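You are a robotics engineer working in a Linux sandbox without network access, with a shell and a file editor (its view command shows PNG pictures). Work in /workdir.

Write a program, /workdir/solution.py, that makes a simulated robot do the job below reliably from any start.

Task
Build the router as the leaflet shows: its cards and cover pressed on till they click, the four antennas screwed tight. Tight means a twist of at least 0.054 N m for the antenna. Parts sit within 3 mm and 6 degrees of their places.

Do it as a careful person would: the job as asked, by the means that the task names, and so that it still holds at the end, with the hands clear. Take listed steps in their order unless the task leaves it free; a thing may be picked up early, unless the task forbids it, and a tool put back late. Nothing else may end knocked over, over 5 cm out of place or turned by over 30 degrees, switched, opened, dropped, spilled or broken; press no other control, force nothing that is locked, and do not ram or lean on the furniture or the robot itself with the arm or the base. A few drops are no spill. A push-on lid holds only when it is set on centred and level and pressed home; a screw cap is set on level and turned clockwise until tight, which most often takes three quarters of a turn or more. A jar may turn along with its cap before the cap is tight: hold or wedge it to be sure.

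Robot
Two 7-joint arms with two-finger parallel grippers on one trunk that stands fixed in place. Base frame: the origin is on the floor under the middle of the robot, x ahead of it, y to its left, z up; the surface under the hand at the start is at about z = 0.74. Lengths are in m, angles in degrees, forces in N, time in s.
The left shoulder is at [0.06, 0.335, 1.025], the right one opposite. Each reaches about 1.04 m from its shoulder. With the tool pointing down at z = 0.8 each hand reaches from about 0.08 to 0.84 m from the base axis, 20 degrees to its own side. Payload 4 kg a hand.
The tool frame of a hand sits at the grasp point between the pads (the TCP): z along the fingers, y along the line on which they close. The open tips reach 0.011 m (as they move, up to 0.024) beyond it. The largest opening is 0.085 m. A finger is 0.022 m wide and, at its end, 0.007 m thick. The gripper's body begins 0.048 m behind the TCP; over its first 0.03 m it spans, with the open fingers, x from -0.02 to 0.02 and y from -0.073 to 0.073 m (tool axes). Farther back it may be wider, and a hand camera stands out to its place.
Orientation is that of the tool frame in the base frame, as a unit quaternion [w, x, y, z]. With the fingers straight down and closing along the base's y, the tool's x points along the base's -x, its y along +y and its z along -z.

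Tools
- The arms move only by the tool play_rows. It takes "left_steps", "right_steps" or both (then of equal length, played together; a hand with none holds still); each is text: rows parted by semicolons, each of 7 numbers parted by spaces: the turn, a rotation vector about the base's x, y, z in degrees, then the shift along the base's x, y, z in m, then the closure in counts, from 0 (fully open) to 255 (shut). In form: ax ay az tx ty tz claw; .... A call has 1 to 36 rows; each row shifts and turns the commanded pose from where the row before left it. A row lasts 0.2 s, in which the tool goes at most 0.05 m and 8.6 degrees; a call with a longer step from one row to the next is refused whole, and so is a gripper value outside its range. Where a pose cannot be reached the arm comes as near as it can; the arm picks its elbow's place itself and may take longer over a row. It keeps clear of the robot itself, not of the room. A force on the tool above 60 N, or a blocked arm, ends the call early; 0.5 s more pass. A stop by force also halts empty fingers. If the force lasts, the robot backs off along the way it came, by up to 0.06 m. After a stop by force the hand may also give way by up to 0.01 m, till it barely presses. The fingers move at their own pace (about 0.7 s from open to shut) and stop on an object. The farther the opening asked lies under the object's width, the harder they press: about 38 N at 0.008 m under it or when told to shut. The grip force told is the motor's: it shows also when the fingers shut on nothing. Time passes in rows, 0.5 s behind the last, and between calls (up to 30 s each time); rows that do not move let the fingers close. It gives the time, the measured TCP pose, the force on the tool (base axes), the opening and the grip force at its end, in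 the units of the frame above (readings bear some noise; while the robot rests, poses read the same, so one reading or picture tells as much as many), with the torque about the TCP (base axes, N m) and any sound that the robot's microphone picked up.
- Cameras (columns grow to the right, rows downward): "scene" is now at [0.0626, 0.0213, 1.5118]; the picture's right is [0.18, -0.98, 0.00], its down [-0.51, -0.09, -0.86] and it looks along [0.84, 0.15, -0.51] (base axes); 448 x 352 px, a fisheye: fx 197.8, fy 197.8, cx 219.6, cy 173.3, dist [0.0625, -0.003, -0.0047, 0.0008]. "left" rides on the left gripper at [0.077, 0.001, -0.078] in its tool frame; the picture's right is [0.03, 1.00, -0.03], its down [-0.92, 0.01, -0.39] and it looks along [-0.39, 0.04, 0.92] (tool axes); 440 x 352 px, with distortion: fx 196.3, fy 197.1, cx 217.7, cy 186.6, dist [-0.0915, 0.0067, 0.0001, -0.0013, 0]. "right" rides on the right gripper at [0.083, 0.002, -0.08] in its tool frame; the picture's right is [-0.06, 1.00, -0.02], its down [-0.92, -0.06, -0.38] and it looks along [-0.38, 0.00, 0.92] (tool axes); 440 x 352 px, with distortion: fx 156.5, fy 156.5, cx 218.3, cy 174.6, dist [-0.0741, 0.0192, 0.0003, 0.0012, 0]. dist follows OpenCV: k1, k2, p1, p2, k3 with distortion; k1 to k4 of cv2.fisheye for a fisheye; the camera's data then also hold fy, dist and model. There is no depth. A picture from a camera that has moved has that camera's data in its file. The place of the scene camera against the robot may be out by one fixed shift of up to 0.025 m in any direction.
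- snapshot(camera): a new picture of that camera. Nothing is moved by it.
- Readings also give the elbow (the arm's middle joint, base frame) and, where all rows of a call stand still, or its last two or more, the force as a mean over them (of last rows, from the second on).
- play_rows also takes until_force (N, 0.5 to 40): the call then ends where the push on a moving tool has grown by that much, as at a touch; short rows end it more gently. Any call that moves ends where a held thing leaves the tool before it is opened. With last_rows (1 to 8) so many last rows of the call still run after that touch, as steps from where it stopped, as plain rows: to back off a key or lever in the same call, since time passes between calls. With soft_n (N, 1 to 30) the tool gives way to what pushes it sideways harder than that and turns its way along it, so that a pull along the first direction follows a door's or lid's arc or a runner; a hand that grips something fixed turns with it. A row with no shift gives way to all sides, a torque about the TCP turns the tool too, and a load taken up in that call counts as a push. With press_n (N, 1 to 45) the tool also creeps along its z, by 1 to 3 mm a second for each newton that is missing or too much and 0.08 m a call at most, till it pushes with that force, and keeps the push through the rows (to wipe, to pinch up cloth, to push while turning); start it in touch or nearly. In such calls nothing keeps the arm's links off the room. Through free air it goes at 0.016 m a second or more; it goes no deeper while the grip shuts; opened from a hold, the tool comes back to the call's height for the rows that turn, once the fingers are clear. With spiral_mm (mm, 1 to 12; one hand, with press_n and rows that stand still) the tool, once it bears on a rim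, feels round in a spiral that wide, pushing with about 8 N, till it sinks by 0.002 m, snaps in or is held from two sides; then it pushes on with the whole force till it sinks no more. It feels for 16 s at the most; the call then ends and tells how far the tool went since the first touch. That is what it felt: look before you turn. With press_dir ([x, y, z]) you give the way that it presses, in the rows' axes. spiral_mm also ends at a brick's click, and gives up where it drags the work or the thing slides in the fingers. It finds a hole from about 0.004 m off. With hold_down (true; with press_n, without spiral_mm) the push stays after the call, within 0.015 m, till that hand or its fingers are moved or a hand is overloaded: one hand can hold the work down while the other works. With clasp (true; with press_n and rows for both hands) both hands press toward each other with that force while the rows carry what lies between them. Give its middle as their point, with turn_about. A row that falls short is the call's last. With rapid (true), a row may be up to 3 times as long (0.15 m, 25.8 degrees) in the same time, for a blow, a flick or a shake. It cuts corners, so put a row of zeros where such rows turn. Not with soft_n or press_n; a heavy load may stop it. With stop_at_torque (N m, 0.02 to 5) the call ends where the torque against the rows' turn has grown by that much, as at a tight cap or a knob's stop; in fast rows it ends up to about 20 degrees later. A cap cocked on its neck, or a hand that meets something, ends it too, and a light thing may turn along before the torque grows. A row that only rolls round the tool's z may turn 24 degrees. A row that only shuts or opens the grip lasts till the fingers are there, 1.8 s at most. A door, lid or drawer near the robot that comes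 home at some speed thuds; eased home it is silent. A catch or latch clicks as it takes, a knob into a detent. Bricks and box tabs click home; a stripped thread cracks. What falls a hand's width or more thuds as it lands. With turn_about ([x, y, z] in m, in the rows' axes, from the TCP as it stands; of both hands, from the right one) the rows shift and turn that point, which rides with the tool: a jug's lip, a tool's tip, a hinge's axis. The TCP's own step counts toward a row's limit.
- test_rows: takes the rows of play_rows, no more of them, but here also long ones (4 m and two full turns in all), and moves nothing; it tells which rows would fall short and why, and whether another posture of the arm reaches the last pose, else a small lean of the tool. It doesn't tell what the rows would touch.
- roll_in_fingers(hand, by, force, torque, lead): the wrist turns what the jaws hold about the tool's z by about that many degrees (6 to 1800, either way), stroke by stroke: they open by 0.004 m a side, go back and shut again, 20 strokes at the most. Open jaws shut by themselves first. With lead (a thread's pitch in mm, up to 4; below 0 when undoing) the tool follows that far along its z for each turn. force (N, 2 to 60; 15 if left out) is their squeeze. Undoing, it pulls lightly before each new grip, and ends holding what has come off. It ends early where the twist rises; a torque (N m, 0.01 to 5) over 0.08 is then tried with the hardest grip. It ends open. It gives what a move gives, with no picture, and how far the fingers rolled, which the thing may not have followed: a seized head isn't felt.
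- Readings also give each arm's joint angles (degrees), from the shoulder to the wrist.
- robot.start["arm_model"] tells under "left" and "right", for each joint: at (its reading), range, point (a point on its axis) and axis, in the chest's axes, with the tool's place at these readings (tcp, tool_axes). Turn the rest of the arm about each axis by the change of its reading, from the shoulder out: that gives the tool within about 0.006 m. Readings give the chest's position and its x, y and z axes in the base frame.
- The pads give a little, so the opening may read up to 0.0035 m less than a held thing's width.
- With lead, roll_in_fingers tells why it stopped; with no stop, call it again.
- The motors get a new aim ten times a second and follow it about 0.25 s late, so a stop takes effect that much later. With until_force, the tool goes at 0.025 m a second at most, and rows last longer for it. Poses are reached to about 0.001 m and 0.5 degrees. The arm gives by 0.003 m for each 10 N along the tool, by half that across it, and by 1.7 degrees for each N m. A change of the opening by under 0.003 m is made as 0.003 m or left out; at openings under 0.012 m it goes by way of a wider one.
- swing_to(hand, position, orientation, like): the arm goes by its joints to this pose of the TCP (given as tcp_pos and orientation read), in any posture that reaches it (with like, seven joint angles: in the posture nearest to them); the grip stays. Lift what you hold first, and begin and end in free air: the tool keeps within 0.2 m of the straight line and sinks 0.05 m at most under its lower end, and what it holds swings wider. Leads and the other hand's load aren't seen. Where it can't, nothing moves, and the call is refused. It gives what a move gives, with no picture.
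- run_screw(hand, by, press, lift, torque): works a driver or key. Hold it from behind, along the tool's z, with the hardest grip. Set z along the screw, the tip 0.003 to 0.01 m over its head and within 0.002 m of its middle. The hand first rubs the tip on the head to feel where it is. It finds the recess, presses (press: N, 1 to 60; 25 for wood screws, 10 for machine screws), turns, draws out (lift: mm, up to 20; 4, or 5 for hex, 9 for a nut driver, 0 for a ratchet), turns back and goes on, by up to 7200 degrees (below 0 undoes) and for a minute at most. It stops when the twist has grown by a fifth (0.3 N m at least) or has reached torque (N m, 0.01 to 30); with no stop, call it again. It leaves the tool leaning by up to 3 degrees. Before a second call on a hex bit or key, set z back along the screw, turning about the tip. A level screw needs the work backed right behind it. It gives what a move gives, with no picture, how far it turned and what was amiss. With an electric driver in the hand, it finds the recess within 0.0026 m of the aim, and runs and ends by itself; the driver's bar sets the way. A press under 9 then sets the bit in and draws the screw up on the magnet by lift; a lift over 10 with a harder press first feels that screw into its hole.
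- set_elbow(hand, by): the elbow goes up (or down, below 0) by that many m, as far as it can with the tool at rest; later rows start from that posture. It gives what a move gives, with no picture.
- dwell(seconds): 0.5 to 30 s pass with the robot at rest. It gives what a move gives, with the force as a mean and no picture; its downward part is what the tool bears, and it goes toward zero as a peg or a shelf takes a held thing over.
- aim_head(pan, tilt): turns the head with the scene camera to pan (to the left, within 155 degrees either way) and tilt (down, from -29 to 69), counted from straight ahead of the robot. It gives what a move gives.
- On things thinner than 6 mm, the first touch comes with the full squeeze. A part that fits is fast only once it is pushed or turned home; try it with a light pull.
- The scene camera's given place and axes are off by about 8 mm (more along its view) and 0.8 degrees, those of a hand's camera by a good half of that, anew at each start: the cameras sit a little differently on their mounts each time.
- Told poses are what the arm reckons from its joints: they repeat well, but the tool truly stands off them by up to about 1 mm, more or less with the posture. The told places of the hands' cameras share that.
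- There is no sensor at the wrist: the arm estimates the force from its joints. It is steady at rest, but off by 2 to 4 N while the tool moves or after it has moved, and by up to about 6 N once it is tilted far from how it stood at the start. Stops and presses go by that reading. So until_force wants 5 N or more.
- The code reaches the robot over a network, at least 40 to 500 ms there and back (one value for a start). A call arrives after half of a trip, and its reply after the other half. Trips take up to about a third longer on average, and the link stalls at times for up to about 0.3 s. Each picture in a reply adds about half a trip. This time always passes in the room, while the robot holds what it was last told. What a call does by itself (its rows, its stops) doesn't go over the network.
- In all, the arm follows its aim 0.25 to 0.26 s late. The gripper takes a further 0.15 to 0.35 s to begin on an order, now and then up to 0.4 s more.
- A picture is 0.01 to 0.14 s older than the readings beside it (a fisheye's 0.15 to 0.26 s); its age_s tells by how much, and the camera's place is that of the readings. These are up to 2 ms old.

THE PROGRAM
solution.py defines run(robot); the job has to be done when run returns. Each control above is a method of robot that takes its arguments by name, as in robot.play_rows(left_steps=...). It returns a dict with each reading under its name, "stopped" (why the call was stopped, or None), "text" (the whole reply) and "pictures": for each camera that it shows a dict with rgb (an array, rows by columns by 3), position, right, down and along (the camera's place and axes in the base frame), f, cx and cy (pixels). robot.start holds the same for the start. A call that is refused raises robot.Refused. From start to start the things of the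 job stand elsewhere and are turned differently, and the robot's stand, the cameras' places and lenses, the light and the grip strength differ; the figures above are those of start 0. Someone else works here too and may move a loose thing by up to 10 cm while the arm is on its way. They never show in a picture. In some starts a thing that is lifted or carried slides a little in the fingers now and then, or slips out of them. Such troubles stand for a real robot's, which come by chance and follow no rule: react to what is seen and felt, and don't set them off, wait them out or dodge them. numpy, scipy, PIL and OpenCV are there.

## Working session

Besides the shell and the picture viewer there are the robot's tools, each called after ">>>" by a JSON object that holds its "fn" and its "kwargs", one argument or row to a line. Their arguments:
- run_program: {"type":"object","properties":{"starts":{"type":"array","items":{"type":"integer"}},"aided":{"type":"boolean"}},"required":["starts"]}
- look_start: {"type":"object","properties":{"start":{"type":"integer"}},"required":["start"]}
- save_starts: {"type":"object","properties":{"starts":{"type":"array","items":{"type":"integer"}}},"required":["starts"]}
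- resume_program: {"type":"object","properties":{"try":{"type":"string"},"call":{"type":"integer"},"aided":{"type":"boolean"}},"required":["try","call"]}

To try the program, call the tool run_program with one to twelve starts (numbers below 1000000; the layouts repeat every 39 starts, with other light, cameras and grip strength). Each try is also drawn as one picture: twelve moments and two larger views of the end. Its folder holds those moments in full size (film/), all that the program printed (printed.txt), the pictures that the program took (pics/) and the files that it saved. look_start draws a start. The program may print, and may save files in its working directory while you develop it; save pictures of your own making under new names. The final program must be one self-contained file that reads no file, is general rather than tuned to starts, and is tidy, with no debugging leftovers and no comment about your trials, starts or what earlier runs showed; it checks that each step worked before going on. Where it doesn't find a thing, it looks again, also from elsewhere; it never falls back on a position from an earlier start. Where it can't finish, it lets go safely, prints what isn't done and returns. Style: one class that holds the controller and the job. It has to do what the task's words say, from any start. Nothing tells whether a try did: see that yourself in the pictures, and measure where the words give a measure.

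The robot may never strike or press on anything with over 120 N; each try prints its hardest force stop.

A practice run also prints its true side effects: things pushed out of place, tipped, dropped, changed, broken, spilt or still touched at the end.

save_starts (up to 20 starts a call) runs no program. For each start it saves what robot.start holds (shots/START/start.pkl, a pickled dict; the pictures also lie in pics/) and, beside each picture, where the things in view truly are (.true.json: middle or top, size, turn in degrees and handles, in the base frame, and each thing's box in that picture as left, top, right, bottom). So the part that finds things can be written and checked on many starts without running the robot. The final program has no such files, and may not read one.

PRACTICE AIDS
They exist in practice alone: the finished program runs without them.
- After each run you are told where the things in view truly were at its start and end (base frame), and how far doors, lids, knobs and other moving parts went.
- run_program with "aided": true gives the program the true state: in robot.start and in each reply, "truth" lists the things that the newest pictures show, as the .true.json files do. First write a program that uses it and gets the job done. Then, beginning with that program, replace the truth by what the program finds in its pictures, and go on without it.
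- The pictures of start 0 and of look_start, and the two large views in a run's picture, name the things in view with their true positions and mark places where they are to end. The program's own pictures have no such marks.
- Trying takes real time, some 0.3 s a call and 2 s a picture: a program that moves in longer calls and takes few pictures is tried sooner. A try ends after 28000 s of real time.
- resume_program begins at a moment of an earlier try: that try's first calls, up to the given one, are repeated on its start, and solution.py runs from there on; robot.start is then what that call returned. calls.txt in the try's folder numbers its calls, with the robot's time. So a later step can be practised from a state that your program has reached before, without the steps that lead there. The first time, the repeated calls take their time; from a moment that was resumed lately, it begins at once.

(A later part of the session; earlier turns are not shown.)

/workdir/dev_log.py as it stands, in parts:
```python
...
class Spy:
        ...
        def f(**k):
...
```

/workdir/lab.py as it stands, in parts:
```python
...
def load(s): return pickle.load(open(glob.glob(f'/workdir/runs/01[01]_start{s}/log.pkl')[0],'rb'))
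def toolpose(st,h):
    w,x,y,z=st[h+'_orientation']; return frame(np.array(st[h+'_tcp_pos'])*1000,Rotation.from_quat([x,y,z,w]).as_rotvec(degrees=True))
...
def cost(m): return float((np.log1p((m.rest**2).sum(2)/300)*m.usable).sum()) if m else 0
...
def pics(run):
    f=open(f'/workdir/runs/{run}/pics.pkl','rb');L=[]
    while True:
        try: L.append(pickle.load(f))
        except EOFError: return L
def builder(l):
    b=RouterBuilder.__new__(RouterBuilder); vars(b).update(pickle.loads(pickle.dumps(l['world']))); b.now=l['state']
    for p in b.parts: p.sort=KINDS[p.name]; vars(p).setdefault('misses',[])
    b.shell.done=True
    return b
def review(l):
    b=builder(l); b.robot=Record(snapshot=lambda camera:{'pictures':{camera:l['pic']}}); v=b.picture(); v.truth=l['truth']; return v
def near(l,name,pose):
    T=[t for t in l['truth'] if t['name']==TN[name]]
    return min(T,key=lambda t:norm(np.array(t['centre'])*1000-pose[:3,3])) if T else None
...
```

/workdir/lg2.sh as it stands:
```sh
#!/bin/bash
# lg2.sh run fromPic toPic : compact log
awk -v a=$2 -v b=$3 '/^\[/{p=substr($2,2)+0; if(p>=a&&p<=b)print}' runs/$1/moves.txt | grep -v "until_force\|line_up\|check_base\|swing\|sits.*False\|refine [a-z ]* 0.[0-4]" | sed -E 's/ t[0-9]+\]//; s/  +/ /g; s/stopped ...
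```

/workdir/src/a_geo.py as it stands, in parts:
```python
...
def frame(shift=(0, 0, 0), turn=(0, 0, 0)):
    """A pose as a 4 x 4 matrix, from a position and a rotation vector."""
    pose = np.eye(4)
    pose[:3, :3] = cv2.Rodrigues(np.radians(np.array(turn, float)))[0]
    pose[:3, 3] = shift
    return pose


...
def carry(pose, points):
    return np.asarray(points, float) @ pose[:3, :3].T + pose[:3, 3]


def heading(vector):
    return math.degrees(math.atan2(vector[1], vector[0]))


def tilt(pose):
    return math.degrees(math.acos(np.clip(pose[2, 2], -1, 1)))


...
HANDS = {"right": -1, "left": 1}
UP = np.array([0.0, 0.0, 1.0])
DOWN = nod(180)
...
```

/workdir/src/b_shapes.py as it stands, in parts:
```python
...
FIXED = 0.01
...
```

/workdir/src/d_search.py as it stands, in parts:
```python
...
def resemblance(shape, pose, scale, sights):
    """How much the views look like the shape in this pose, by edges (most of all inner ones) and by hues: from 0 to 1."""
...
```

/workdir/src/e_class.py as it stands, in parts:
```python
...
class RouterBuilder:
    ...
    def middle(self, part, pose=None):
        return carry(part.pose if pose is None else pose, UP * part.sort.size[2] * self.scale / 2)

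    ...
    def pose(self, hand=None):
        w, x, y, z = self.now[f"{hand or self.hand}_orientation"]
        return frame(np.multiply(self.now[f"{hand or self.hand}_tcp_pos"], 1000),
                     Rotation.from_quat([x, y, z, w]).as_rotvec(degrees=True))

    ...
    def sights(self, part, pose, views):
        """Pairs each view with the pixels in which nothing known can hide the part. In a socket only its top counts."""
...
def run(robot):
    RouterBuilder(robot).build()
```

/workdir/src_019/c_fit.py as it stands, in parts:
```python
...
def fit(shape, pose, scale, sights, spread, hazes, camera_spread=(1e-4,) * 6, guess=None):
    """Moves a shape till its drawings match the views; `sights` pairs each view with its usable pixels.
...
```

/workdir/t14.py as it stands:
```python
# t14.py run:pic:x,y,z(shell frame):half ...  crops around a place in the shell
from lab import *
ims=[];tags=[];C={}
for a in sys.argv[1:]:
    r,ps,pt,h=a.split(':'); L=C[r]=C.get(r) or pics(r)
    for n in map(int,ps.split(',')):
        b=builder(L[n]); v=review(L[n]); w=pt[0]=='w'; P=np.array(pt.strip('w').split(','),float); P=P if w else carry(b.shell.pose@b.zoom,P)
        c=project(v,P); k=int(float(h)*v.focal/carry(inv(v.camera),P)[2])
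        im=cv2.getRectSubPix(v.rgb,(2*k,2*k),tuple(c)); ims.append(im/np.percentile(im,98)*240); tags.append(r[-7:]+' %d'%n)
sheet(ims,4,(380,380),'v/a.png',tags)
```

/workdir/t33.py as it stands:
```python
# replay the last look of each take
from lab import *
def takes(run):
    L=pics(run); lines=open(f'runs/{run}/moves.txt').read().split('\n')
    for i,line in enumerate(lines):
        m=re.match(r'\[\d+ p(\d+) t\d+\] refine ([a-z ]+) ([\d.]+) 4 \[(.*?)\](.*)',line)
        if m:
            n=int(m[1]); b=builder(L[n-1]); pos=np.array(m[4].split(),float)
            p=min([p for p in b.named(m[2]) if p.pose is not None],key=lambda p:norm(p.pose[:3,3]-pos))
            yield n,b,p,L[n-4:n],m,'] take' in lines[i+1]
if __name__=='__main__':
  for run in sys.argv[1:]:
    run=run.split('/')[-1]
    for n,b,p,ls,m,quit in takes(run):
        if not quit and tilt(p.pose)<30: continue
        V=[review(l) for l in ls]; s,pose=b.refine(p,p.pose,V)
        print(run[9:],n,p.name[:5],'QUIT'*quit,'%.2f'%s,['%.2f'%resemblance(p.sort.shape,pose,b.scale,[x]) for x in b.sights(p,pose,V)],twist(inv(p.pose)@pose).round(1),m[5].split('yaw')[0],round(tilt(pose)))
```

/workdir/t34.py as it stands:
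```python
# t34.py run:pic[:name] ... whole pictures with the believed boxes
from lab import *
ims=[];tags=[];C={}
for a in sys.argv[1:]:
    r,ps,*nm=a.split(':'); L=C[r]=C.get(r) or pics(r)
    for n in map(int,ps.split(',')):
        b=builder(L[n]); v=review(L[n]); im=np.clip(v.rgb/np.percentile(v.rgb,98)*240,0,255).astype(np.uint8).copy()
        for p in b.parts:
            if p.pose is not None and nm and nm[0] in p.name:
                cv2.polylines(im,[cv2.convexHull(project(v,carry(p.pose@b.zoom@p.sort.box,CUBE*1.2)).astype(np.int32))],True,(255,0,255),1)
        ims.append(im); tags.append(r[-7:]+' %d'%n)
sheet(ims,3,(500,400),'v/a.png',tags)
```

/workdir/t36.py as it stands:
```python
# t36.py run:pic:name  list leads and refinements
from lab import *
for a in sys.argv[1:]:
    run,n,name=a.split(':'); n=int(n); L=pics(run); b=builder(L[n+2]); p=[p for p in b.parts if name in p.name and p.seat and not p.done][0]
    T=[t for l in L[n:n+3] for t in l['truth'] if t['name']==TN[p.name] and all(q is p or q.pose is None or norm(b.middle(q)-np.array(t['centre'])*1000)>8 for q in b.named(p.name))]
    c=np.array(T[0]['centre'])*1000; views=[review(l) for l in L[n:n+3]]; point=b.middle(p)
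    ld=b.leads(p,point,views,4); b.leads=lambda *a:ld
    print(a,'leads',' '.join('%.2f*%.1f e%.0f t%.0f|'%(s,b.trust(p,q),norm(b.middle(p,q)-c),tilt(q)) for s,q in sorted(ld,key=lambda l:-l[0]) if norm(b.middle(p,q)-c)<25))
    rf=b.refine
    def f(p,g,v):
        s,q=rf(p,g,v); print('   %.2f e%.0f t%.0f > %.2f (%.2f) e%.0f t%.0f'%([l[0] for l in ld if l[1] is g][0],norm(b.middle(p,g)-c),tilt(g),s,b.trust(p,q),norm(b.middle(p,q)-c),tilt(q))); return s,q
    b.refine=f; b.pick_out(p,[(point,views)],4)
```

```bash
cd /workdir; python sm.py runs/021_*; python t32.py runs/021_*; grep -h DROP runs/021_*/moves.txt | awk '{printf "%s/%s ",$5,$6}'
```

```text
# 021_start46
 ante@104 R DROP R ok 
 ante@209 L DROP?? L? NO(8.7 -1.6 18.7/88.6) R?27 Rrest notake? Rrest notake?? Rrest notake?12 Lrest notake?*3 Lrest notake FAILED 
 ante@514 L DROP L ok 
 ante@616 L DROP? Lrest notake?*3 Lrest Lrest L ok 
# 021_start48
 ante@100 L DROP? Rrest R thud SLIP?5 Rrest thud, thud?5 Rrest R?11 R ok 
 ante@414 L DROP L ok 
 ante@519 L DROP L ok 
 ante@621 L DROP? L ok 
# 021_start49
 ante@100 L DROP? Rrest R ok 
 ante@231 L DROP?8 Lrest notake? Lrest notake? Lrest Lrest R ok 
 ante@418 L DROP? Lrest L ok 
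 ante@564 L DROP L ok 
# 021_start50
 ante@101 L thud, thud DROP?130 Rrest notake?16 STOP*3?4 L notake? L notake?49 L notake?41 Rrest notake?? Rrest notake?*3?? Rrest notake FAILED 
 ante@842 L DROP L ok 
 ante@948 L DROP L ok 
 ante@1049 L DROP?22 Lrest notake? Lrest notake?51 Lrest notake??? noplan?77 Rrest notake? Rrest notake??? Lrest notake?97 FAILED 
46 anten p46 guess [-184   51] true [-184   52   66] t0 y-90 got e1 t0 c1.4 
46 anten p64 guess [-7 61] true [-121   42   39] t72 y-179 got e6 t72 0.72 0.69 c4.4
46 anten p161 guess [-311   38] true [-312   40   66] t0 y-18 got e2 t0 c0.8 
46 anten p179 guess [-158   56] true [-221   97    7] t90 y-145 got e1 t90 0.79 c5.8 
48 anten p42 guess [90 66] true [ 28 105   7] t90 y16 got e1 t90 0.75 c6.6 
48 anten p53 guess [ 329 -122] true [373 -89  17] t100 y-70 got e1 t100 0.49 0.14 c7.8
48 anten p112 guess [-232   33] true [-233   32   67] t0 y-80 got e1 t0 c0.4 
48 anten p130 guess [-328   57] true [-329   58   67] t0 y79 got e1 t0 c0.5 
48 anten p148 guess [-240   49] true [-388   24   68] t4 y-19 got e1 t4 0.86 c0.5 
49 anten p42 guess [ 8 59] true [-108  149   -1] t90 y2 got e2 t90 0.75 c12.8 
49 anten p67 guess [30 64] true [-43 140   4] t94 y-35 got e2 t94 0.46 0.27 c3.5
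49 anten p110 guess [-138   57] true [-213    9    7] t90 y163 got e1 t90 0.69 c8.9 
49 anten p135 guess [-369   28] true [-368   29   66] t0 y151 got e1 t0 c0.7 
50 anten p42 guess [10 61] true [-905 -398 -741] t90 y52 got e1168 t90 0.24 0.07 c3.5
50 anten p349 guess [-262   45] true [-262   45   67] t0 y-135 got e2 t0 c0.4 
50 anten p367 guess [-307   32] true [-307   34   67] t0 y171 got e1 t0 c0.4 
50 anten p385 guess [-88  65] true [-171   20   25] t73 y7 got e27 t90 0.64 0.39 c8.9
3/4 3/12 0/4 2/12 4/12 0/4 3/4 1/13 2/12 4/12 2/13 0/4 2/12 1/4 3/4 4/12 
```

```bash
cd /workdir && python t33.py runs/021_start{46,48,49} | cut -c1-150; ./lg2.sh 021_start48 44 100 130
```

```text
46 71 anten  0.68 ['0.68', '0.63', '0.73', '0.67'] [-1.9  0.1 -1.4  0.2  3.  -0. ]  err [-1.3  6.9 -1.8]  69
46 79 anten  0.70 ['0.71', '0.73', '0.74', '0.61'] [ 0.6  0.1  0.2 -0.1 -0.1 -0. ]  err [ 0.2  0.9 -2. ]  89
46 115 anten QUIT 0.30 ['0.39', '0.17', '0.44', '0.21'] [-0.  -0.2  0.1 -0.1 -0.  -0. ]  err [-321.8  133.8  -84.6]  90
46 119 anten QUIT 0.26 ['0.39', '0.30', '0.34', '0.19'] [-0.  -0.2  0.4  0.1 -0.   0. ]  err [-321.2  120.4  -84.6]  90
46 126 anten QUIT 0.25 ['0.38', '0.13', '0.24', '0.27'] [ 6.6  0.1  3.5 -0.  -0.1 -0. ]  err [-288.4  -88.6  -67.6]  90
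46 145 anten QUIT 0.42 ['0.51', '0.21', '0.76', '0.19'] [-0.  -0.2 -0.   0.  -0.   0. ]  err [-288.7  -13.4  -67.6]  90
46 149 anten QUIT 0.34 ['0.50', '0.19', '0.74', '0.17'] [-0.  -0.3 -1.7 -0.1 -0.   0. ]  err [-288.5  -16.   -67.6]  90
46 153 anten QUIT 0.35 ['0.51', '0.22', '0.70', '0.20'] [-0.  -0.5  5.7 -0.1 -0.   0. ]  err [-288.2  -29.2  -67.6]  90
46 157 anten QUIT 0.32 ['0.49', '0.19', '0.61', '0.19'] [  0.1   0.4   5.8  -0.1   0.  -15. ]  err [-286.8  -40.2  -67.6]  90
46 186 anten  0.75 ['0.73', '0.66', '0.83', '0.79'] [  0.    0.    0.2   0.1  -0.  -15. ]  err [-0.6 -0.  -1.1]  90
46 193 anten  0.70 ['0.77', '0.81', '0.80', '0.74'] [-0.2 -0.1  0.  -0.3  0.5 -0. ]  err [-0.7  0.7 -0.6]  102
46 197 anten  0.60 ['0.78', '0.82', '0.80', '0.74'] [ 0.1  0.1 -0.1 -0.1  0.3 -0. ]  err [-0.5  0.8 -0.7]  102
46 201 anten  0.50 ['0.77', '0.81', '0.80', '0.70'] [ 0.3  0.1 -0.1 -0.1  0.1 -0. ]  err [-0.7  0.3 -1.4]  102
46 205 anten  0.75 ['0.80', '0.79', '0.80', '0.61'] [ 0.   0.1  0.   0.  -0.  -0. ]  err [-0.5  0.8 -1.1]  90
48 49 anten  0.75 ['0.72', '0.74', '0.80', '0.74'] [ -0.1  -0.3  -0.1  -0.2   0.  -15. ]  err [-0.3 -0.3 -0.6]  90
48 63 anten  0.70 ['0.69', '0.82', '0.66', '0.65'] [ 1.3 -0.  -0.1 -0.  -0.5 -0. ]  err [ 0.2  0.3 -0.3]  101
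48 73 anten  0.39 ['0.72', '0.52', '0.53', '0.47'] [-0.2  0.2  0.5  0.1 -1.4 -0. ]  err [ 0.3 -0.4 -2.6]  92
49 49 anten  0.75 ['0.76', '0.81', '0.74', '0.69'] [  0.1   0.4   0.2   0.2  -0.  -15. ]  err [ 1.3  0.8 -0.1]  90
49 80 anten QUIT 0.42 ['0.71', '0.68', '0.60', '0.68'] [-7.8  0.2 -0.6  0.   4.2 -0.1]  err [-0.6  1.  -5.1]  90
49 84 anten QUIT 0.35 ['0.67', '0.65', '0.60', '0.68'] [-8.1  0.1 -0.5  0.   4.1 -0. ]  err [-0.5  0.9 -5.1]  90
49 88 anten  0.46 ['0.69', '0.75', '0.70', '0.71'] [ 0.8 -0.1 -0.3 -0.1 -0.3 -0. ]  err [-0.3  0.4 -1.3]  95
49 92 anten  0.70 ['0.75', '0.72', '0.75', '0.59'] [ 0. -0.  0. -0.  0. -0.]  err [-0.2  0.4 -0.6]  90
49 117 anten  0.67 ['0.69', '0.70', '0.63', '0.67'] [-0.  -0.   0.  -0.1  0.   0. ]  err [-0.3  0.8 -0.6]  90
[122 p45 refine 0.74 3 [725. -26. 758.] err [-1. 1.8 -0.7] tilt 90.0/90
[122 p45 pick_out 0.75
[128 p48 refine 0.75 3 [688. 102. 758.] err [-0.3 -0.4 -0.7] tilt 90.0/90
[128 p48 plan right cost 6.6 w 13 open 25 lean -21 -> right cost 18.9 w 13 open 29 lean 75 False
[132 p49 refine 0.75 4 [688. 102. 758.] err [-0.3 -0.3 -0.6] tilt 90.0/90
[137 p49 feel [ 0.12 -0.65 -0.38 -0.11 0.08 0.16]
[139 p49 take True 11.2 [ 24. 59. 7. 57. -26. 50. -78.]
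[141 p49 feel [ 0.82 0.73 -0.75 -0.52 -0.38 -0.24]
[149 p52 refine 0.83 3 [463. 14. 752.] err [-0.3 0.4 0.7] tilt 0.0/0
[149 p52 plan right cost 0.7 w 12 open 28 lean 10 -> right cost 0.7 w 12 open 28 lean 10 True
[151 p53 refine 0.85 4 [463. 14. 752.] err [-0.1 0.2 0.7] tilt 0.0/0
[153 p53 feel [ 0.25 -4.82 0.14 0.72 0.28 0.13]
[155 p53 take True 11.5 [175. -59. 94. 95. 65. 76. -41.]
[156 p53 play_ r {} {'right hand out of reach, approached as far as the arm can': 'row 6 (row 6: joint 1 at its end (1 is at the s
[157 p53 play_ r {} {'right hand out of reach, approached as far as the arm can': 'row 1 (row 1: joint 1 at its end (1 is at the s
[158 p53 play_ r {} {'right hand out of reach, approached as far as the arm can': 'row 2 (row 2: joint 1 at its end (1 is at the s
[159 p53 play_ r {} {'right hand out of reach, approached as far as the arm can': 'row 1 (row 1: joint 1 at its end (1 is at the s
[160 p53 play_ r {} {'right hand out of reach, approached as far as the arm can': 'row 1 (row 1: joint 1 at its end (1 is at the s
[160 p53 lower False
[161 p53 play_ r {} {'right hand out of reach, approached as far as the arm can': 'row 1 (row 1: joint 1 at its end (1 is at the s
[162 p53 play_ r {} {'right hand out of reach, approached as far as the arm can': 'row 1 (row 1: joint 1 at its end (1 is at the s
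[163 p53 play_ r {} {'right hand out of reach, approached as far as the arm can': 'row 2 (row 2: joint 1 at its end (1 is at the s
[164 p53 play_ r {} {'right hand out of reach, approached as far as the arm can': 'row 1 (row 1: joint 1 at its end (1 is at the s
[165 p53 play_ r {} {'right hand out of reach, approached as far as the arm can': 'row 1 (row 1: joint 1 at its end (1 is at the s
[166 p53 lower False
[167 p53 play_ r {} F [2.1, 1.5, 0.1] M [-0.17, 0.26, 0.09] [ 498.3 -275.2 1011.3] w 0.0 30.2
[167 p53 lower False
[173 p56 pick_out 0.49
[179 p59 pick_out 0.14
[179 p59 pick_out 0.14
[179 p59 refine 0.51 3 [ 487. -367. 776.] err [ 0.8 0.4 -3.3] tilt 99.1/100
[179 p59 pick_out 0.51
[182 p60 play_ r {} {'right hand out of reach, approached as far as the arm can': 'row 7 (row 7: joint 1 at its end (1 is at the s
[185 p62 refine 0.51 3 [ 486. -367. 780.] err [ 0.1 0.4 -0.9] tilt 100.3/100
[185 p62 pick_out 0.50
[185 p62 plan right cost 7.8 w 13 open 29 lean -29 -> right cost 17.7 w 13 open 29 lean 75 False
[187 p63 refine 0.70 4 [ 487. -367. 781.] err [ 0.2 0.3 -0.3] tilt 100.8/100
[189 p63 feel [ 4.27 -3.24 -0.91 -0.14 0.88 -0.4 ]
[191 p63 take True 11.2 [164. -78. 109. 55. 60. 111. 13.]
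[192 p63 play_ r {} {'right hand out of reach, approached as far as the arm can': 'row 11 (row 11: joint 1, 6 at its end (1 is at 
[193 p63 play_ r {} {'right hand out of reach, approached as far as the arm can': 'row 1 (row 1: joint 1, 6 at its end (1 is at th
[194 p63 play_ r {} {'right hand out of reach, approached as far as the arm can': 'row 5 (row 5: joint 1, 6 at its end (1 is at th
[195 p63 play_ r {} {'right hand out of reach, approached as far as the arm can': 'row 1 (row 1: joint 1, 6 at its end (1 is at th
[196 p63 play_ r {} {'right hand out of reach, approached as far as the arm can': 'row 3 (row 3: joint 1, 6 at its end (1 is at th
[197 p63 play_ r {} {'right hand out of reach, approached as far as the arm can': 'row 1 (row 1: joint 1, 6 at its end (1 is at th
[198 p63 play_ r {} {'right hand out of reach, approached as far as the arm can': 'row 1 (row 1: joint 1, 6 at its end (1 is at th
[199 p63 play_ r {} {'right hand out of reach, approached as far as the arm can': 'row 3 (row 3: joint 1, 6 at its end (1 is at th
[200 p63 play_ r {} {'right hand out of reach, approached as far as the arm can': 'row 1 (row 1: joint 1, 6 at its end (1 is at th
[201 p63 play_ r {} {'right hand out of reach, approached as far as the arm can': 'row 2 (row 2: joint 1, 6 at its end (1 is at th
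[202 p63 play_ r {} {'right hand out of reach, approached as far as the arm can': 'row 1 (row 1: joint 1, 6 at its end (1 is at th
[203 p63 play_ r {} {'right hand out of reach, approached as far as the arm can': 'row 1 (row 1: joint 1, 6 at its end (1 is at th
[204 p63 play_ r {} {'right hand out of reach, approached as far as the arm can': 'row 2 (row 2: joint 1, 6 at its end (1 is at th
[205 p63 play_ r {} {'right hand out of reach, approached as far as the arm can': 'row 1 (row 1: joint 1, 6 at its end (1 is at th
[206 p63 play_ r {} {'right hand out of reach, approached as far as the arm can': 'row 2 (row 2: joint 1, 6 at its end (1 is at th
[207 p63 play_ r {} {'heard': 'thud, thud'} F [2.8, 1.3, 0.9] M [0.05, 0.23, -0.39] [ 512.4 -192.1 1039.5] w 0.0221 0.0
[208 p63 play_ r {} {'right hand out of reach, approached as far as the arm can': 'row 1 (row 1: joint 1, 6 at its end (1 is at th
[214 p66 pick_out 0.48
[220 p69 pick_out 0.14
[220 p69 pick_out 0.14
[220 p69 refine 0.60 3 [ 446. -137. 768.] err [-0.3 0.7 -2.4] tilt 90.0/90
[220 p69 pick_out 0.60
[223 p70 play_ r {} {'right hand out of reach, approached as far as the arm can': 'row 7 (row 7: joint 1 at its end (1 is at the s
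[224 p70 play_ r {} {'right hand out of reach, approached as far as the arm can': 'row 1 (row 1: joint 1 at its end (1 is at the s
[230 p72 refine 0.62 3 [ 446. -138. 770.] err [-0.1 -0.1 -0.7] tilt 91.0/90
[230 p72 pick_out 0.62
[230 p72 plan right cost 9.2 w 12 open 28 lean -31 -> right cost 12.5 w 12 open 28 lean 60 False
[234 p73 feel [ 0.23 -0.67 0.17 0.02 -0.23 -0.11]
[236 p73 take True 11.5 [162. -66. 138. 61. 15. 86. -51.]
[238 p73 feel [-1.14 -1.63 0.67 0.16 0.22 0.03]
[246 p76 refine 0.83 3 [464. 14. 753.] err [-0.4 0.4 0.8] tilt 1.9/1
[246 p76 plan right cost 0.7 w 12 open 28 lean 10 -> right cost 0.7 w 12 open 28 lean 10 True
[248 p77 refine 0.85 4 [464. 14. 752.] err [-0.3 0.4 0. ] tilt 1.7/1
[249 p77 play_ r {} {'right hand out of reach, approached as far as the arm can': 'row 1 (row 1: joint 1 at its end (1 is at the s
[250 p77 play_ r {} {'right hand out of reach, approached as far as the arm can': 'row 1 (row 1: joint 1 at its end (1 is at the s
[251 p77 play_ r {} {'right hand out of reach, approached as far as the arm can': 'row 1 (row 1: joint 1 at its end (1 is at the s
[252 p77 play_ r {} {'right hand out of reach, approached as far as the arm can': 'row 1 (row 1: joint 1 at its end (1 is at the s
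[253 p77 feel [ 5.23 -3.17 2.66 0.83 -0.17 -0.78]
[255 p77 take True 11.5 [175. -60. 91. 95. 68. 79. -58.]
[256 p77 play_ r {} {'right hand out of reach, approached as far as the arm can': 'row 5 (row 5: joint 1 at its end (1 is at the s
[257 p77 play_ r {} {'right hand out of reach, approached as far as the arm can': 'row 1 (row 1: joint 1 at its end (1 is at the s
[258 p77 play_ r {} {'right hand out of reach, approached as far as the arm can': 'row 2 (row 2: joint 1 at its end (1 is at the s
[259 p77 play_ r {} {'right hand out of reach, approached as far as the arm can': 'row 1 (row 1: joint 1 at its end (1 is at the s
[260 p77 play_ r {} {'right hand out of reach, approached as far as the arm can': 'row 1 (row 1: joint 1 at its end (1 is at the s
[260 p77 lower False
[261 p77 play_ r {} {'right hand out of reach, approached as far as the arm can': 'row 1 (row 1: joint 1 at its end (1 is at the s
[262 p77 play_ r {} {'right hand out of reach, approached as far as the arm can': 'row 1 (row 1: joint 1 at its end (1 is at the s
[263 p77 play_ r {} {'right hand out of reach, approached as far as the arm can': 'row 2 (row 2: joint 1 at its end (1 is at the s
[264 p77 play_ r {} {'right hand out of reach, approached as far as the arm can': 'row 1 (row 1: joint 1 at its end (1 is at the s
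[265 p77 play_ r {} {'right hand out of reach, approached as far as the arm can': 'row 1 (row 1: joint 1 at its end (1 is at the s
[265 p77 lower False
[266 p77 play_ r {} {'right hand out of reach, approached as far as the arm can': 'row 1 (row 1: joint 1 at its end (1 is at the s
[267 p77 play_ r {} {'right hand out of reach, approached as far as the arm can': 'row 1 (row 1: joint 1 at its end (1 is at the s
[268 p77 play_ r {} {'right hand out of reach, approached as far as the arm can': 'row 1 (row 1: joint 1 at its end (1 is at the s
[269 p77 play_ r {} {'right hand out of reach, approached as far as the arm can': 'row 1 (row 1: joint 1 at its end (1 is at the s
[270 p77 play_ r {} {'right hand out of reach, approached as far as the arm can': 'row 1 (row 1: joint 1 at its end (1 is at the s
[270 p77 lower False
[272 p77 play_ r {} {'right hand out of reach, approached as far as the arm can': 'row 1 (row 1: joint 1 at its end (1 is at the s
[275 p78 play_ r {} {'right hand out of reach, approached as far as the arm can': 'row 5 (row 5: joint 1 at its end (1 is at the s
[276 p78 play_ r {} {'right hand out of reach, approached as far as the arm can': 'row 1 (row 1: joint 1 at its end (1 is at the s
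[282 p80 pick_out 0.38
[288 p83 pick_out 0.14
[288 p83 pick_out 0.14
[288 p83 pick_out 0.37
[294 p86 pick_out 0.24
[294 p86 pick_out 0.24
[294 p86 pick_out 0.21
[300 p89 pick_out 0.14
[300 p89 pick_out 0.14
[300 p89 pick_out 0.35
[306 p92 refine 0.89 3 [615. -22. 785.] err [ 0.4 1. -2.1] tilt 1.2/1
[306 p92 pick_out 0.89
[309 p93 play_ r {} {'right hand out of reach, approached as far as the arm can': 'row 4 (row 4: joint 1 at its end (1 is at the s
[310 p93 play_ r {} {'right hand out of reach, approached as far as the arm can': 'row 1 (row 1: joint 1 at its end (1 is at the s
[316 p95 refine 0.74 3 [615. -22. 786.] err [ 0.1 0.5 -1.7] tilt 0.7/1
[316 p95 plan right cost 0.7 w 12 open 28 lean 10 -> right cost 0.7 w 12 open 28 lean 10 True
[318 p96 refine 0.76 4 [615. -23. 787.] err [ 0.1 0.2 -0.2] tilt 0.7/1
[321 p96 feel [-0.48 -0.16 -0.98 -0.16 -0.02 0.08]
[323 p96 take True 11.5 [ 16. 45. -30. 63. 24. 68. -13.]
[325 p97 load err [0. 0.5 0.6] tilt 0.2/0
[330 p97 feel [-0.43 -0.3 -1.89 0.13 -0.2 -0.04]
[330 p97 lower True
[338 p100 refine 0.81 3 [671. -26. 772.] err [-0.4 -0.2 -0.2] tilt 0.0/0
[338 p100 sits True [-0.64 -0.12 0. ] 0.0 -0.0
```

```bash
cd /workdir && sed -i 's/until_force\\|line_up/out of reach\\|pick_out\\|until_force\\|line_up/' lg2.sh && cat > t37.py <<'E'
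# when does joint 3 drift?
from lab import *
for r in sys.argv[1:]:
    L=pics(r.split('/')[-1]); last={'left':0,'right':0}; ev=[]; mx=0
    for i,l in enumerate(L):
        h=l['cam']; j=np.round(l['state'][h+'_joint angles']).astype(int); b=builder(l); P=b.pose(h); w=carry(P,(0,0,-309.5))-b.arms[h].shoulder
        if abs(j[2])-abs(last[h])>12 and abs(j[2])>25: ev.append('p%d %s j1 %d j3 %d>%d w %.0f@%.0f'%(i,h[0],j[0],last[h],j[2],norm(w[:2]),heading(w)))
        last[h]=j[2]; mx=max(mx,abs(j[2]))
    print(r[5:],'max',mx,'; '.join(ev[:3]))
E
python t37.py runs/021_* runs/018_* runs/019_start{4,6,19}
```

```text
021_start46 max 142 p2 r j1 -8 j3 -13>-43 w 559@14; p5 r j1 -22 j3 -12>-41 w 471@4; p10 l j1 -8 j3 17>-30 w 533@-10
021_start48 max 143 p2 r j1 7 j3 -15>-42 w 618@24; p5 r j1 -9 j3 -13>-41 w 524@15; p13 l j1 -7 j3 18>-36 w 543@-13
021_start49 max 103 p2 r j1 -4 j3 -14>-43 w 594@16; p5 r j1 -16 j3 -11>-42 w 508@9; p13 l j1 3 j3 14>-36 w 611@-18
021_start50 max 176 p2 r j1 11 j3 -15>-42 w 640@26; p5 r j1 -3 j3 -13>-38 w 547@18; p13 l j1 -10 j3 19>-37 w 541@-10
018_start13 max 22 
018_start14 max 70 p2 r j1 18 j3 -13>-33 w 701@24; p5 r j1 5 j3 -8>-31 w 635@18; p16 l j1 -55 j3 5>-30 w 425@34
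018_start15 max 94 p2 r j1 20 j3 -16>-38 w 683@30; p5 r j1 5 j3 -11>-35 w 598@22; p17 l j1 -86 j3 17>-40 w 248@-60
018_start16 max 93 p2 r j1 3 j3 -14>-42 w 613@21; p5 r j1 -9 j3 -13>-40 w 529@13; p13 l j1 -2 j3 18>-35 w 578@-15
018_start17 max 74 p2 r j1 -2 j3 -13>-40 w 619@15; p5 r j1 -15 j3 -10>-37 w 531@7; p13 l j1 8 j3 16>-31 w 648@-19
018_start18 max 65 p2 r j1 0 j3 -13>-39 w 638@13; p5 r j1 -13 j3 -9>-37 w 550@7; p13 l j1 10 j3 12>-31 w 678@-19
018_start3 max 176 p2 r j1 -3 j3 -14>-44 w 574@18; p5 r j1 -16 j3 -13>-42 w 486@9; p10 l j1 -14 j3 17>-30 w 501@-4
018_start8 max 66 p2 r j1 0 j3 -13>-41 w 619@16; p5 r j1 -13 j3 -11>-37 w 531@8; p13 l j1 5 j3 12>-33 w 641@-17
019_start4 max 155 p2 r j1 3 j3 -15>-43 w 607@22; p5 r j1 -9 j3 -12>-41 w 520@14; p13 l j1 -4 j3 21>-34 w 565@-14
019_start6 max 171 p2 r j1 -4 j3 -13>-44 w 570@17; p5 r j1 -18 j3 -12>-42 w 488@8; p13 l j1 2 j3 12>-37 w 596@-19
019_start19 max 154 p2 r j1 10 j3 -15>-39 w 650@23; p5 r j1 -5 j3 -13>-37 w 553@15; p16 l j1 -56 j3 8>-26 w 365@35
```

```bash
cd /workdir && cat > t37.py <<'E'
from lab import *
for r in sys.argv[1:]:
    L=pics(r.split('/')[-1]); R=[]
    for i,l in enumerate(L):
        h=l['cam']; j=np.round(l['state'][h+'_joint angles']).astype(int); P=toolpose(l['state'],h); sh=l['world']['arms'][h].shoulder; w=carry(P,(0,0,-309.5))-sh
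        e=np.array(l['state'][h+'_elbow'])*1000-sh; side=np.cross(UP,w); side/=norm(side); up=np.cross(w,side)/norm(w)
        R.append((i,heading((e@up,e@side)),*j,norm(w[:2]),heading(w),HANDS[h]))
    R=np.array(R).astype(int); bad=np.flatnonzero(abs(R[:,2])>120)
    print(r[5:],'swivel',np.percentile(abs(R[:,1]),[50,90,100]).round(),'max j',abs(R[:,2:9]).max(0),'min j2',R[:,3].min(),'min w',R[:,9].min())
    if len(bad): print(R[max(bad[0]-2,0):bad[0]+1])
print(pickle.load(open('shots/0/start.pkl','rb'))['arm_model']['right']['range'])
E
python t37.py runs/021_start48 runs/018_start{3,8,14,15,16,17,18} runs/019_start{4,6}
```

```text
021_start48 swivel [ 18.  63. 152.] max j [175 105 143 140  79 112 144] min j2 -105 min w 173
[[  16    0  -68    9    1  136  -67   64  112  239   68    1]
 [  17 -137  -86  -95  -34  136  -70   78   50  245  -65    1]
 [  18  -79 -126  -55  -65  112  -60   92   67  317    0    1]]
018_start3 swivel [ 17.  43. 144.] max j [162  99 176 136  99 100 176] min j2 -99 min w 233
[[  16    6  -78   12  -21  135  -68   57  110  247   59    1]
 [  17 -144  -86  -99  -29  136  -73   86   54  246  -69    1]
 [  18  -87 -123  -60  -61  108  -64  100   69  330   -7    1]]
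018_start8 swivel [18. 38. 53.] max j [ 93  70  66 119  69  85 102] min j2 17 min w 353
018_start14 swivel [17. 43. 64.] max j [ 81  79  70 115  75  82 135] min j2 18 min w 399
018_start15 swivel [ 27.  58. 128.] max j [138  93  94 138  92  89 120] min j2 -93 min w 243
[[  16   -3  -66   11   17  138  -70   70  120  243   80    1]
 [  17 -128  -86  -93  -40  137  -69   67   44  248  -59    1]
 [  18  -70 -138  -50  -74  105  -58   86   60  354   10    1]]
018_start16 swivel [ 15.  35. 151.] max j [169 104  93 139  86 100 122] min j2 -104 min w 244
[[  16    5  -81   12  -20  133  -67   58  108  255   62    1]
 [  17 -151  -86 -104  -24  139  -71   87   50  244  -73    1]
 [  18  -83 -146  -60  -76   81  -71   98   49  475    3    1]]
018_start17 swivel [19. 41. 64.] max j [ 93  75  74 129  74  84 133] min j2 12 min w 299
018_start18 swivel [18. 43. 57.] max j [ 91  74  65 125  72  87 108] min j2 15 min w 323
019_start4 swivel [ 24.  65. 143.] max j [172  99 155 138 100 102 119] min j2 -99 min w 239
[[  16    0  -64   12    3  137  -69   63  116  243   66    1]
 [  17 -138  -85  -97  -34  138  -72   79   52  240  -65    1]
 [  18  -82 -126  -57  -64  112  -62   93   70  318   -1    1]]
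019_start6 swivel [ 24.  57. 149.] max j [176  99 171 138  88 100 153] min j2 -99 min w 235
[[  16    6  -83   13  -24  135  -66   58  112  249   61    1]
 [  17 -149  -86  -99  -25  138  -71   89   57  235  -72    1]
 [  18  -89 -122  -61  -60  112  -64  100   73  318   -8    1]]
[[-175.0, 175.0], [-126.0, 126.0], [-175.0, 175.0], [2.0, 145.0], [-175.0, 175.0], [-117.0, 117.0], [-175.0, 175.0]]
```

```bash
cd /workdir && ./lg2.sh 021_start46 70 80 120 | grep -v refine; ./lg2.sh 021_start46 185 201 120 | grep -v refine; python t34.py 021_start46:67,75,80,182,185,192:ant
```

```text
[241 p70 plan left cost 4.4 w 11 open 27 lean -26 -> left cost 7.3 w 11 open 27 lean 50 True
[245 p71 feel [-0.11 -0.59 -0.8 0.16 0.2 0.17]
[247 p71 take True 11.3 [42. 59. 8. 52. 18. 71. 42.]
[249 p72 load err [ 0.3 2.8 -6.8] tilt 0.2/4
[254 p72 feel [ 0.27 0.38 -1.38 -0.16 0.5 -0.21]
[254 p72 lower True
[268 p78 plan right cost 10.5 w 11 open 27 lean 59 -> right cost 7.3 w 11 open 27 lean -30 True
[275 p79 feel [ 0.28 -0.73 0.38 -0.07 -0.03 -0.1 ]
[277 p79 take True 11.3 [-34. 67. -35. 82. -36. 48. 123.]
[279 p80 load err [-0.7 0.8 -1.3] tilt 0.0/1
[283 p80 feel [ 0.27 0.14 4.49 0.12 0.02 -0.19]
[284 p80 play_ r {'press_n': 8, 'spiral_mm': 3, 'press_dir': [0, 0, -1]} {'the right tool went since the first touch': [
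[284 p80 lower False
[648 p185 plan left cost 5.8 w 12 open 28 lean -21 -> left cost 18.7 w 12 open 28 lean 75 False
[655 p186 feel [-0.47 -0.34 0.79 -0.15 0.1 0.11]
[658 p186 take False 28.1 [28. 68. 8. 37. 13. 80. 26.]
[670 p192 plan left cost 7.6 w 12 open 28 lean -31 -> left cost 3.6 w 12 open 28 lean 0 False
[676 p193 feel [-4.69 7.41 16.67 -0.16 -0.01 -0.18]
[678 p193 take False 28.1 [ 25. 60. 22. 59. -56. 61. -22.]
[684 p196 plan left cost 11.1 w 12 open 21 lean -30 -> left cost 3.6 w 12 open 28 lean 0 cramped False
[693 p197 feel [-3.15 6.09 12.19 -0.58 -0.58 -0.35]
[695 p197 take False 21.5 [ 30. 62. 33. 59. -65. 65. -19.]
[701 p200 plan left cost 12.1 w 11 open 27 lean 13 -> left cost 3.3 w 11 open 27 lean 15 cramped False
[707 p201 feel [-0.45 0.9 1.07 0.09 -0.18 0.13]
[709 p201 take True 10.9 [ 35. 78. 64. 28. -69. 78. -44.]
[714 p201 feel [-0.29 -0.46 0.28 0.03 0.14 0.2 ]
```

View /workdir/v/a.png

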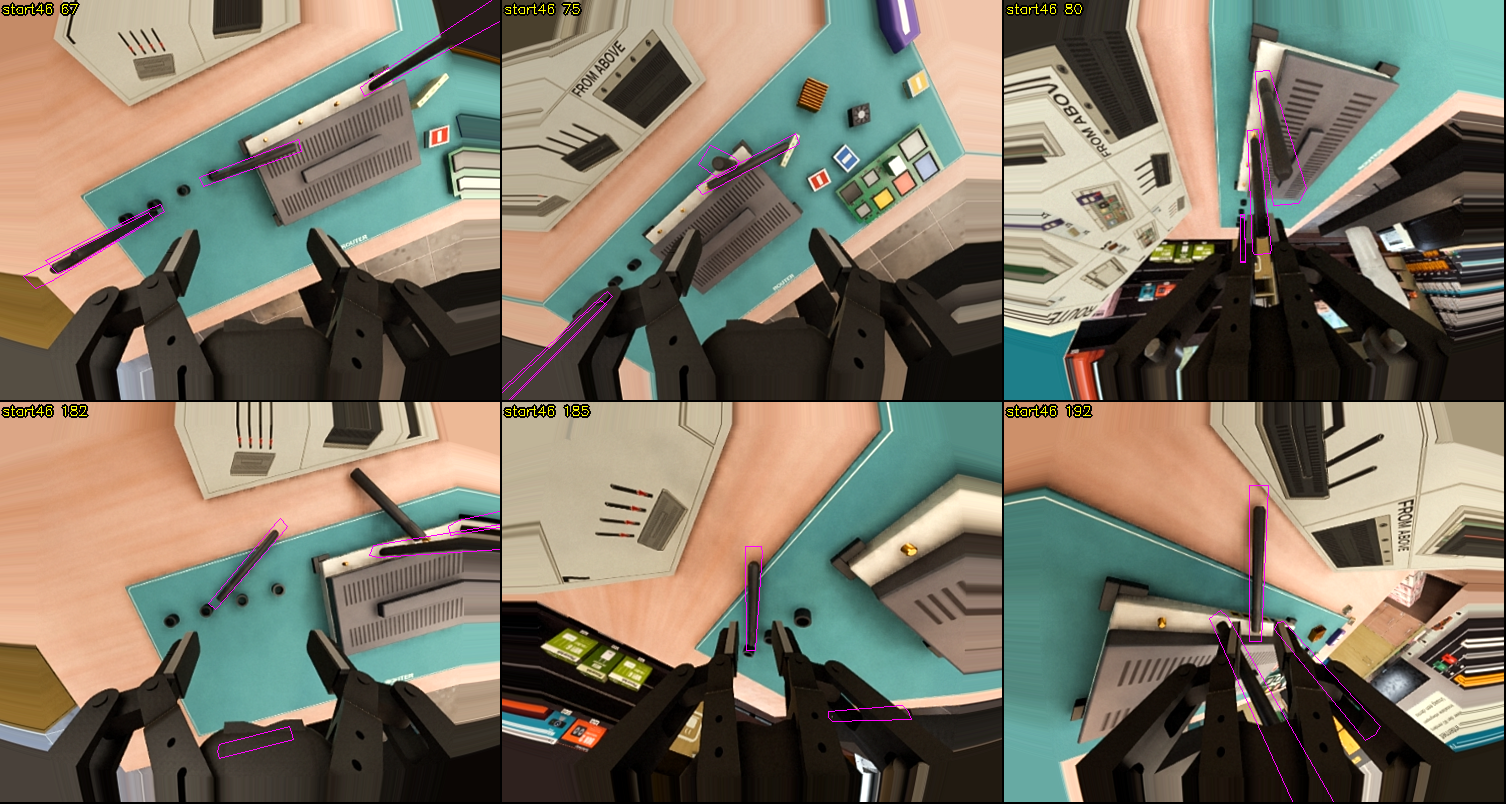

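```bash
cd /workdir && ./lg2.sh 021_start46 81 85 110 | head -9; grep pick_out runs/021_start46/moves.txt | awk '{p=substr($2,2)+0} p>80&&p<115{printf "%s:%s ",$2,$6}'; echo; python t36.py 021_start46:82:ant | cut -c1-200; python t34.py 021_start46:82,83,84:ant
```

```text
[287 p81 load err [ 0. 0.3 -1.9] tilt 0.6/1
[290 p81 feel [-0.3 0.57 1.49 0.21 -0.05 -0.15]
[290 p81 lower True
p84:0.35 p87:0.11 p87:0.11 p87:0.35 p90:0.26 p90:0.26 p90:0.35 p93:0.24 p93:0.24 p93:0.71 p96:0.35 p99:0.24 p99:0.24 p99:0.30 p102:0.26 p102:0.26 p102:0.30 p105:0.36 p105:0.36 p105:0.44 p108:0.24 p108:0.24 p108:0.32 p111:0.19 p111:0.19 p111:0.58 p114:0.34 Traceback (most recent call last):
  File "/workdir/t36.py", line 6, in <module>
    c=np.array(T[0]['centre'])*1000; views=[review(l) for l in L[n:n+3]]; point=b.middle(p)
                                                                                ~~~~~~~~^^^
  File "/workdir/src/e_class.py", line 42, in middle
    return carry(part.pose if pose is None else pose, UP * part.sort.size[2] * self.scale / 2)
  File "/workdir/src/a_geo.py", line 52, in carry
    return np.asarray(points, float) @ pose[:3, :3].T + pose[:3, 3]
                                       ~~~~^^^^^^^^
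TypeError: 'NoneType' object is not subscriptable
```

View /workdir/v/a.png

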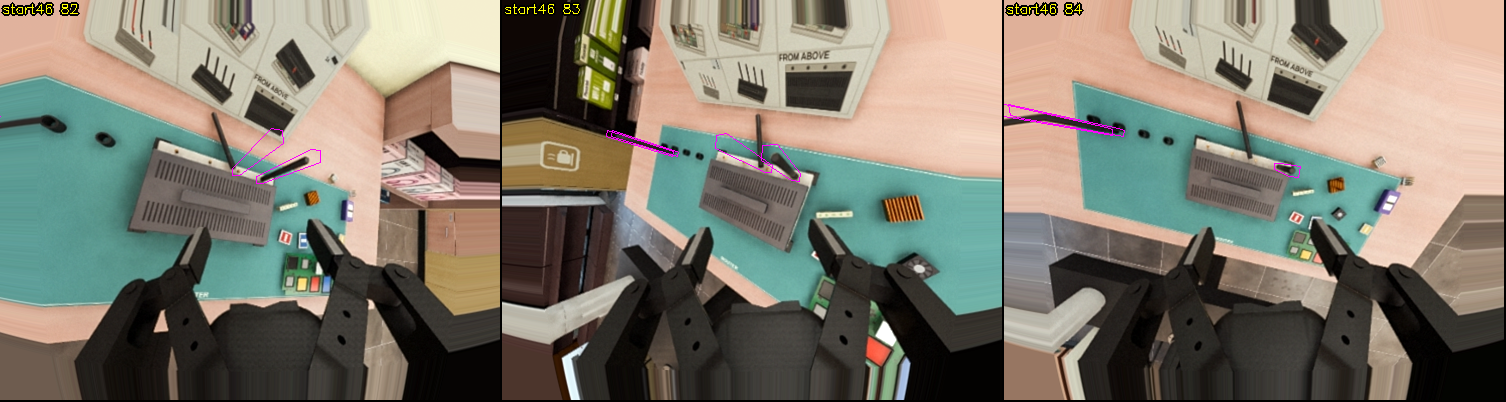

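```bash
cd /workdir && python t36.py 021_start46:81:ant 021_start49:67:ant 021_start50:385:ant | cut -c1-160 | awk '/leads/||substr($2,2)+0<45'; python t34.py 021_start50:385,386,388:ant 021_start49:67,68,79:ant
```

```text
021_start46:81:ant leads 0.82*0.9 e16 t77| 0.82*0.9 e16 t103| 0.68*0.4 e7 t90| 0.60*0.4 e18 t90|
   0.82 e16 t77 > 0.35 (0.44) e2 t76
   0.82 e16 t103 > 0.35 (0.44) e1 t103
   0.68 e7 t90 > 0.35 (0.44) e1 t103
   0.60 e18 t90 > 0.35 (0.44) e1 t103
   0.49 e42 t77 > 0.27 (0.90) e49 t83
   0.49 e42 t103 > 0.21 (0.63) e33 t90
021_start49:67:ant leads 0.64*0.9 e5 t90| 0.58*1.0 e22 t90|
   0.64 e5 t90 > 0.46 (0.63) e5 t90
   0.58 e22 t90 > 0.46 (0.63) e5 t90
021_start50:385:ant leads 0.75*1.0 e9 t70| 0.75*1.0 e9 t110| 0.62*0.5 e19 t90| 0.56*0.5 e11 t90|
   0.75 e9 t70 > 0.64 (1.00) e2 t74
   0.75 e9 t110 > 0.64 (1.00) e2 t106
   0.56 e32 t117 > 0.64 (1.00) e2 t106
   0.56 e32 t63 > 0.64 (1.00) e2 t74
   0.62 e19 t90 > 0.34 (0.49) e3 t77
   0.56 e11 t90 > 0.34 (0.49) e3 t77
```

View /workdir/v/a.png

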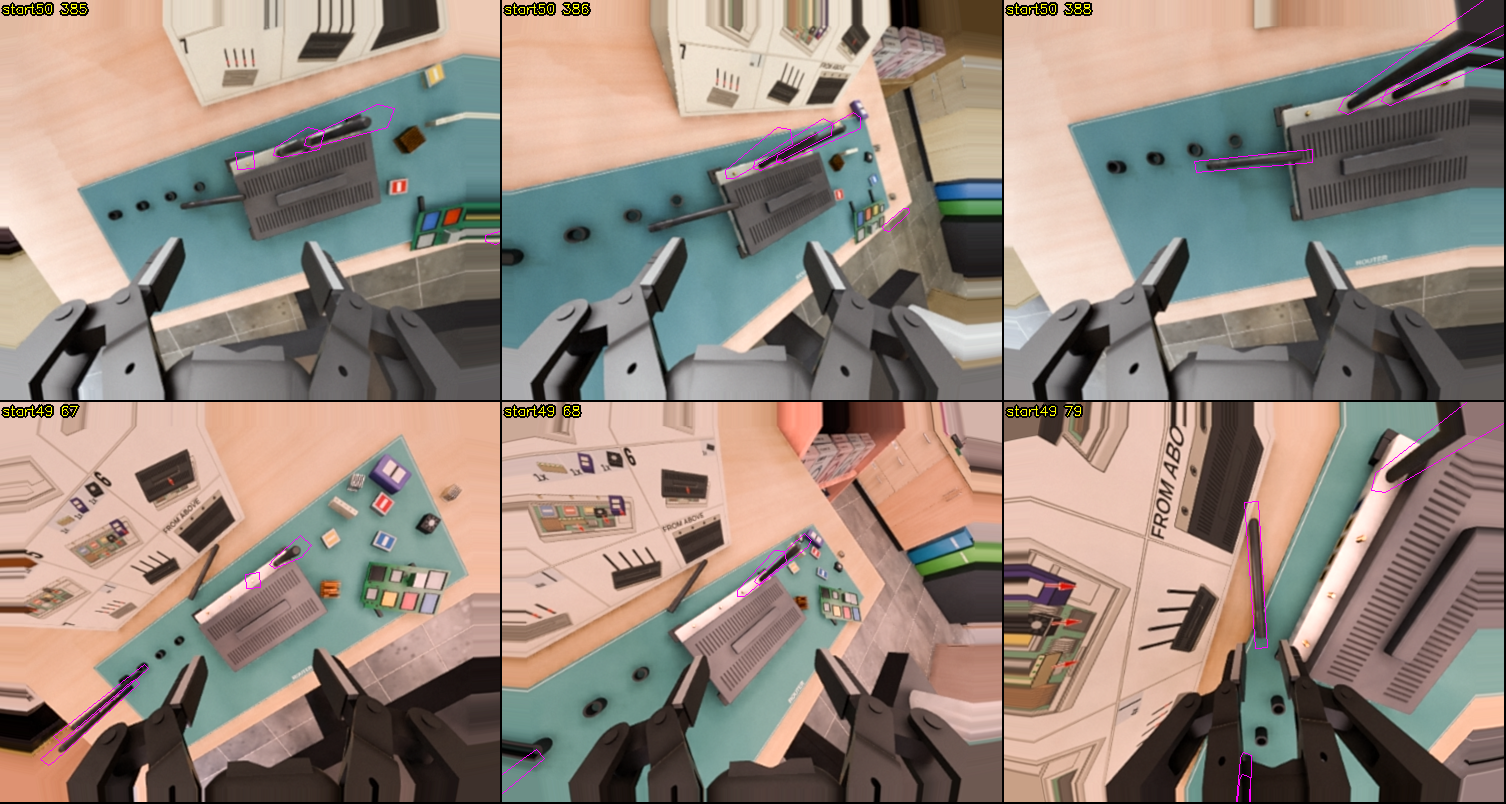

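```bash
cd /workdir && cat > t38.py <<'E'
# end-for-end margin of lying antennas (believed direction minus flipped)
from t33 import *
from multiprocessing import Pool
def job(run):
    out=run[4:]+': '
    for n,b,p,ls,m,quit in takes(run):
        t=near(ls[0],'antenna',frame(b.middle(p)))
        if p.name!='antenna' or tilt(p.pose)<60 or t is None or norm(np.array(t['centre'])*1000-b.middle(p))>9 or (run=='019_start13' and 166<n<200): continue
        V=[review(l) for l in ls[:3]]; R=[]
        for g in (p.pose,p.pose@frame(UP*140*b.scale)@DOWN):
            S=b.sights(p,g,V); f=fit(p.sort.shape,g,b.scale,S,(8,8,6,6,6,FIXED),(1.1,0.5)); R.append((resemblance(p.sort.shape,f.pose,b.scale,S),sum(cost(x) for x in f.matches),tilt(f.pose),norm(np.array(t['centre'])*1000-b.middle(p,f.pose))))
        out+=' p%d %+.3f %+.0f t%.0f/%d e%.0f|'%(n,R[0][0]-R[1][0],R[1][1]-R[0][1],R[0][2],t['tilt'],R[0][3])
    return out
with Pool(2) as pool: print('\n'.join(pool.map(job,['019_start13','019_start2','019_start54','021_start46','021_start48','021_start49'],1)))
E
python t38.py; python t14.py 021_start48:45,46,47,48:28,105,7:80 021_start49:76,77,78,79:-43,140,4:80
```

```text
start13:  p166 +0.028 +41 t90/90 e1| p342 +0.039 +70 t91/90 e1| p346 +0.022 +88 t90/90 e1| p355 +0.023 -263 t89/90 e1| p359 +0.016 -85 t90/90 e1| p384 +0.024 -216 t90/90 e1|
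start2:  p526 +0.027 +322 t99/98 e2| p530 +0.009 +17 t90/90 e2| p538 +0.016 +223 t103/103 e2| p542 +0.009 -51 t89/90 e2|
start54:  p507 +0.006 +10 t90/90 e3|
start46:  p71 -0.004 +343 t69/72 e7| p79 +0.005 -83 t89/90 e2| p186 +0.018 +18 t91/90 e1| p193 +0.022 +58 t102/102 e1| p197 +0.023 -53 t102/102 e1| p201 +0.020 +26 t102/102 e2| p205 +0.011 +148 t90/90 e1|
start48:  p49 +0.007 -67 t89/90 e1| p63 +0.003 -281 t100/100 e1| p73 +0.021 +82 t91/90 e1|
start49:  p49 +0.006 +171 t89/90 e2| p80 +0.022 +78 t94/94 e2| p84 +0.022 +85 t94/94 e2| p88 +0.023 +364 t94/94 e2| p92 +0.012 +100 t90/90 e1| p117 +0.018 -39 t90/90 e1|
```

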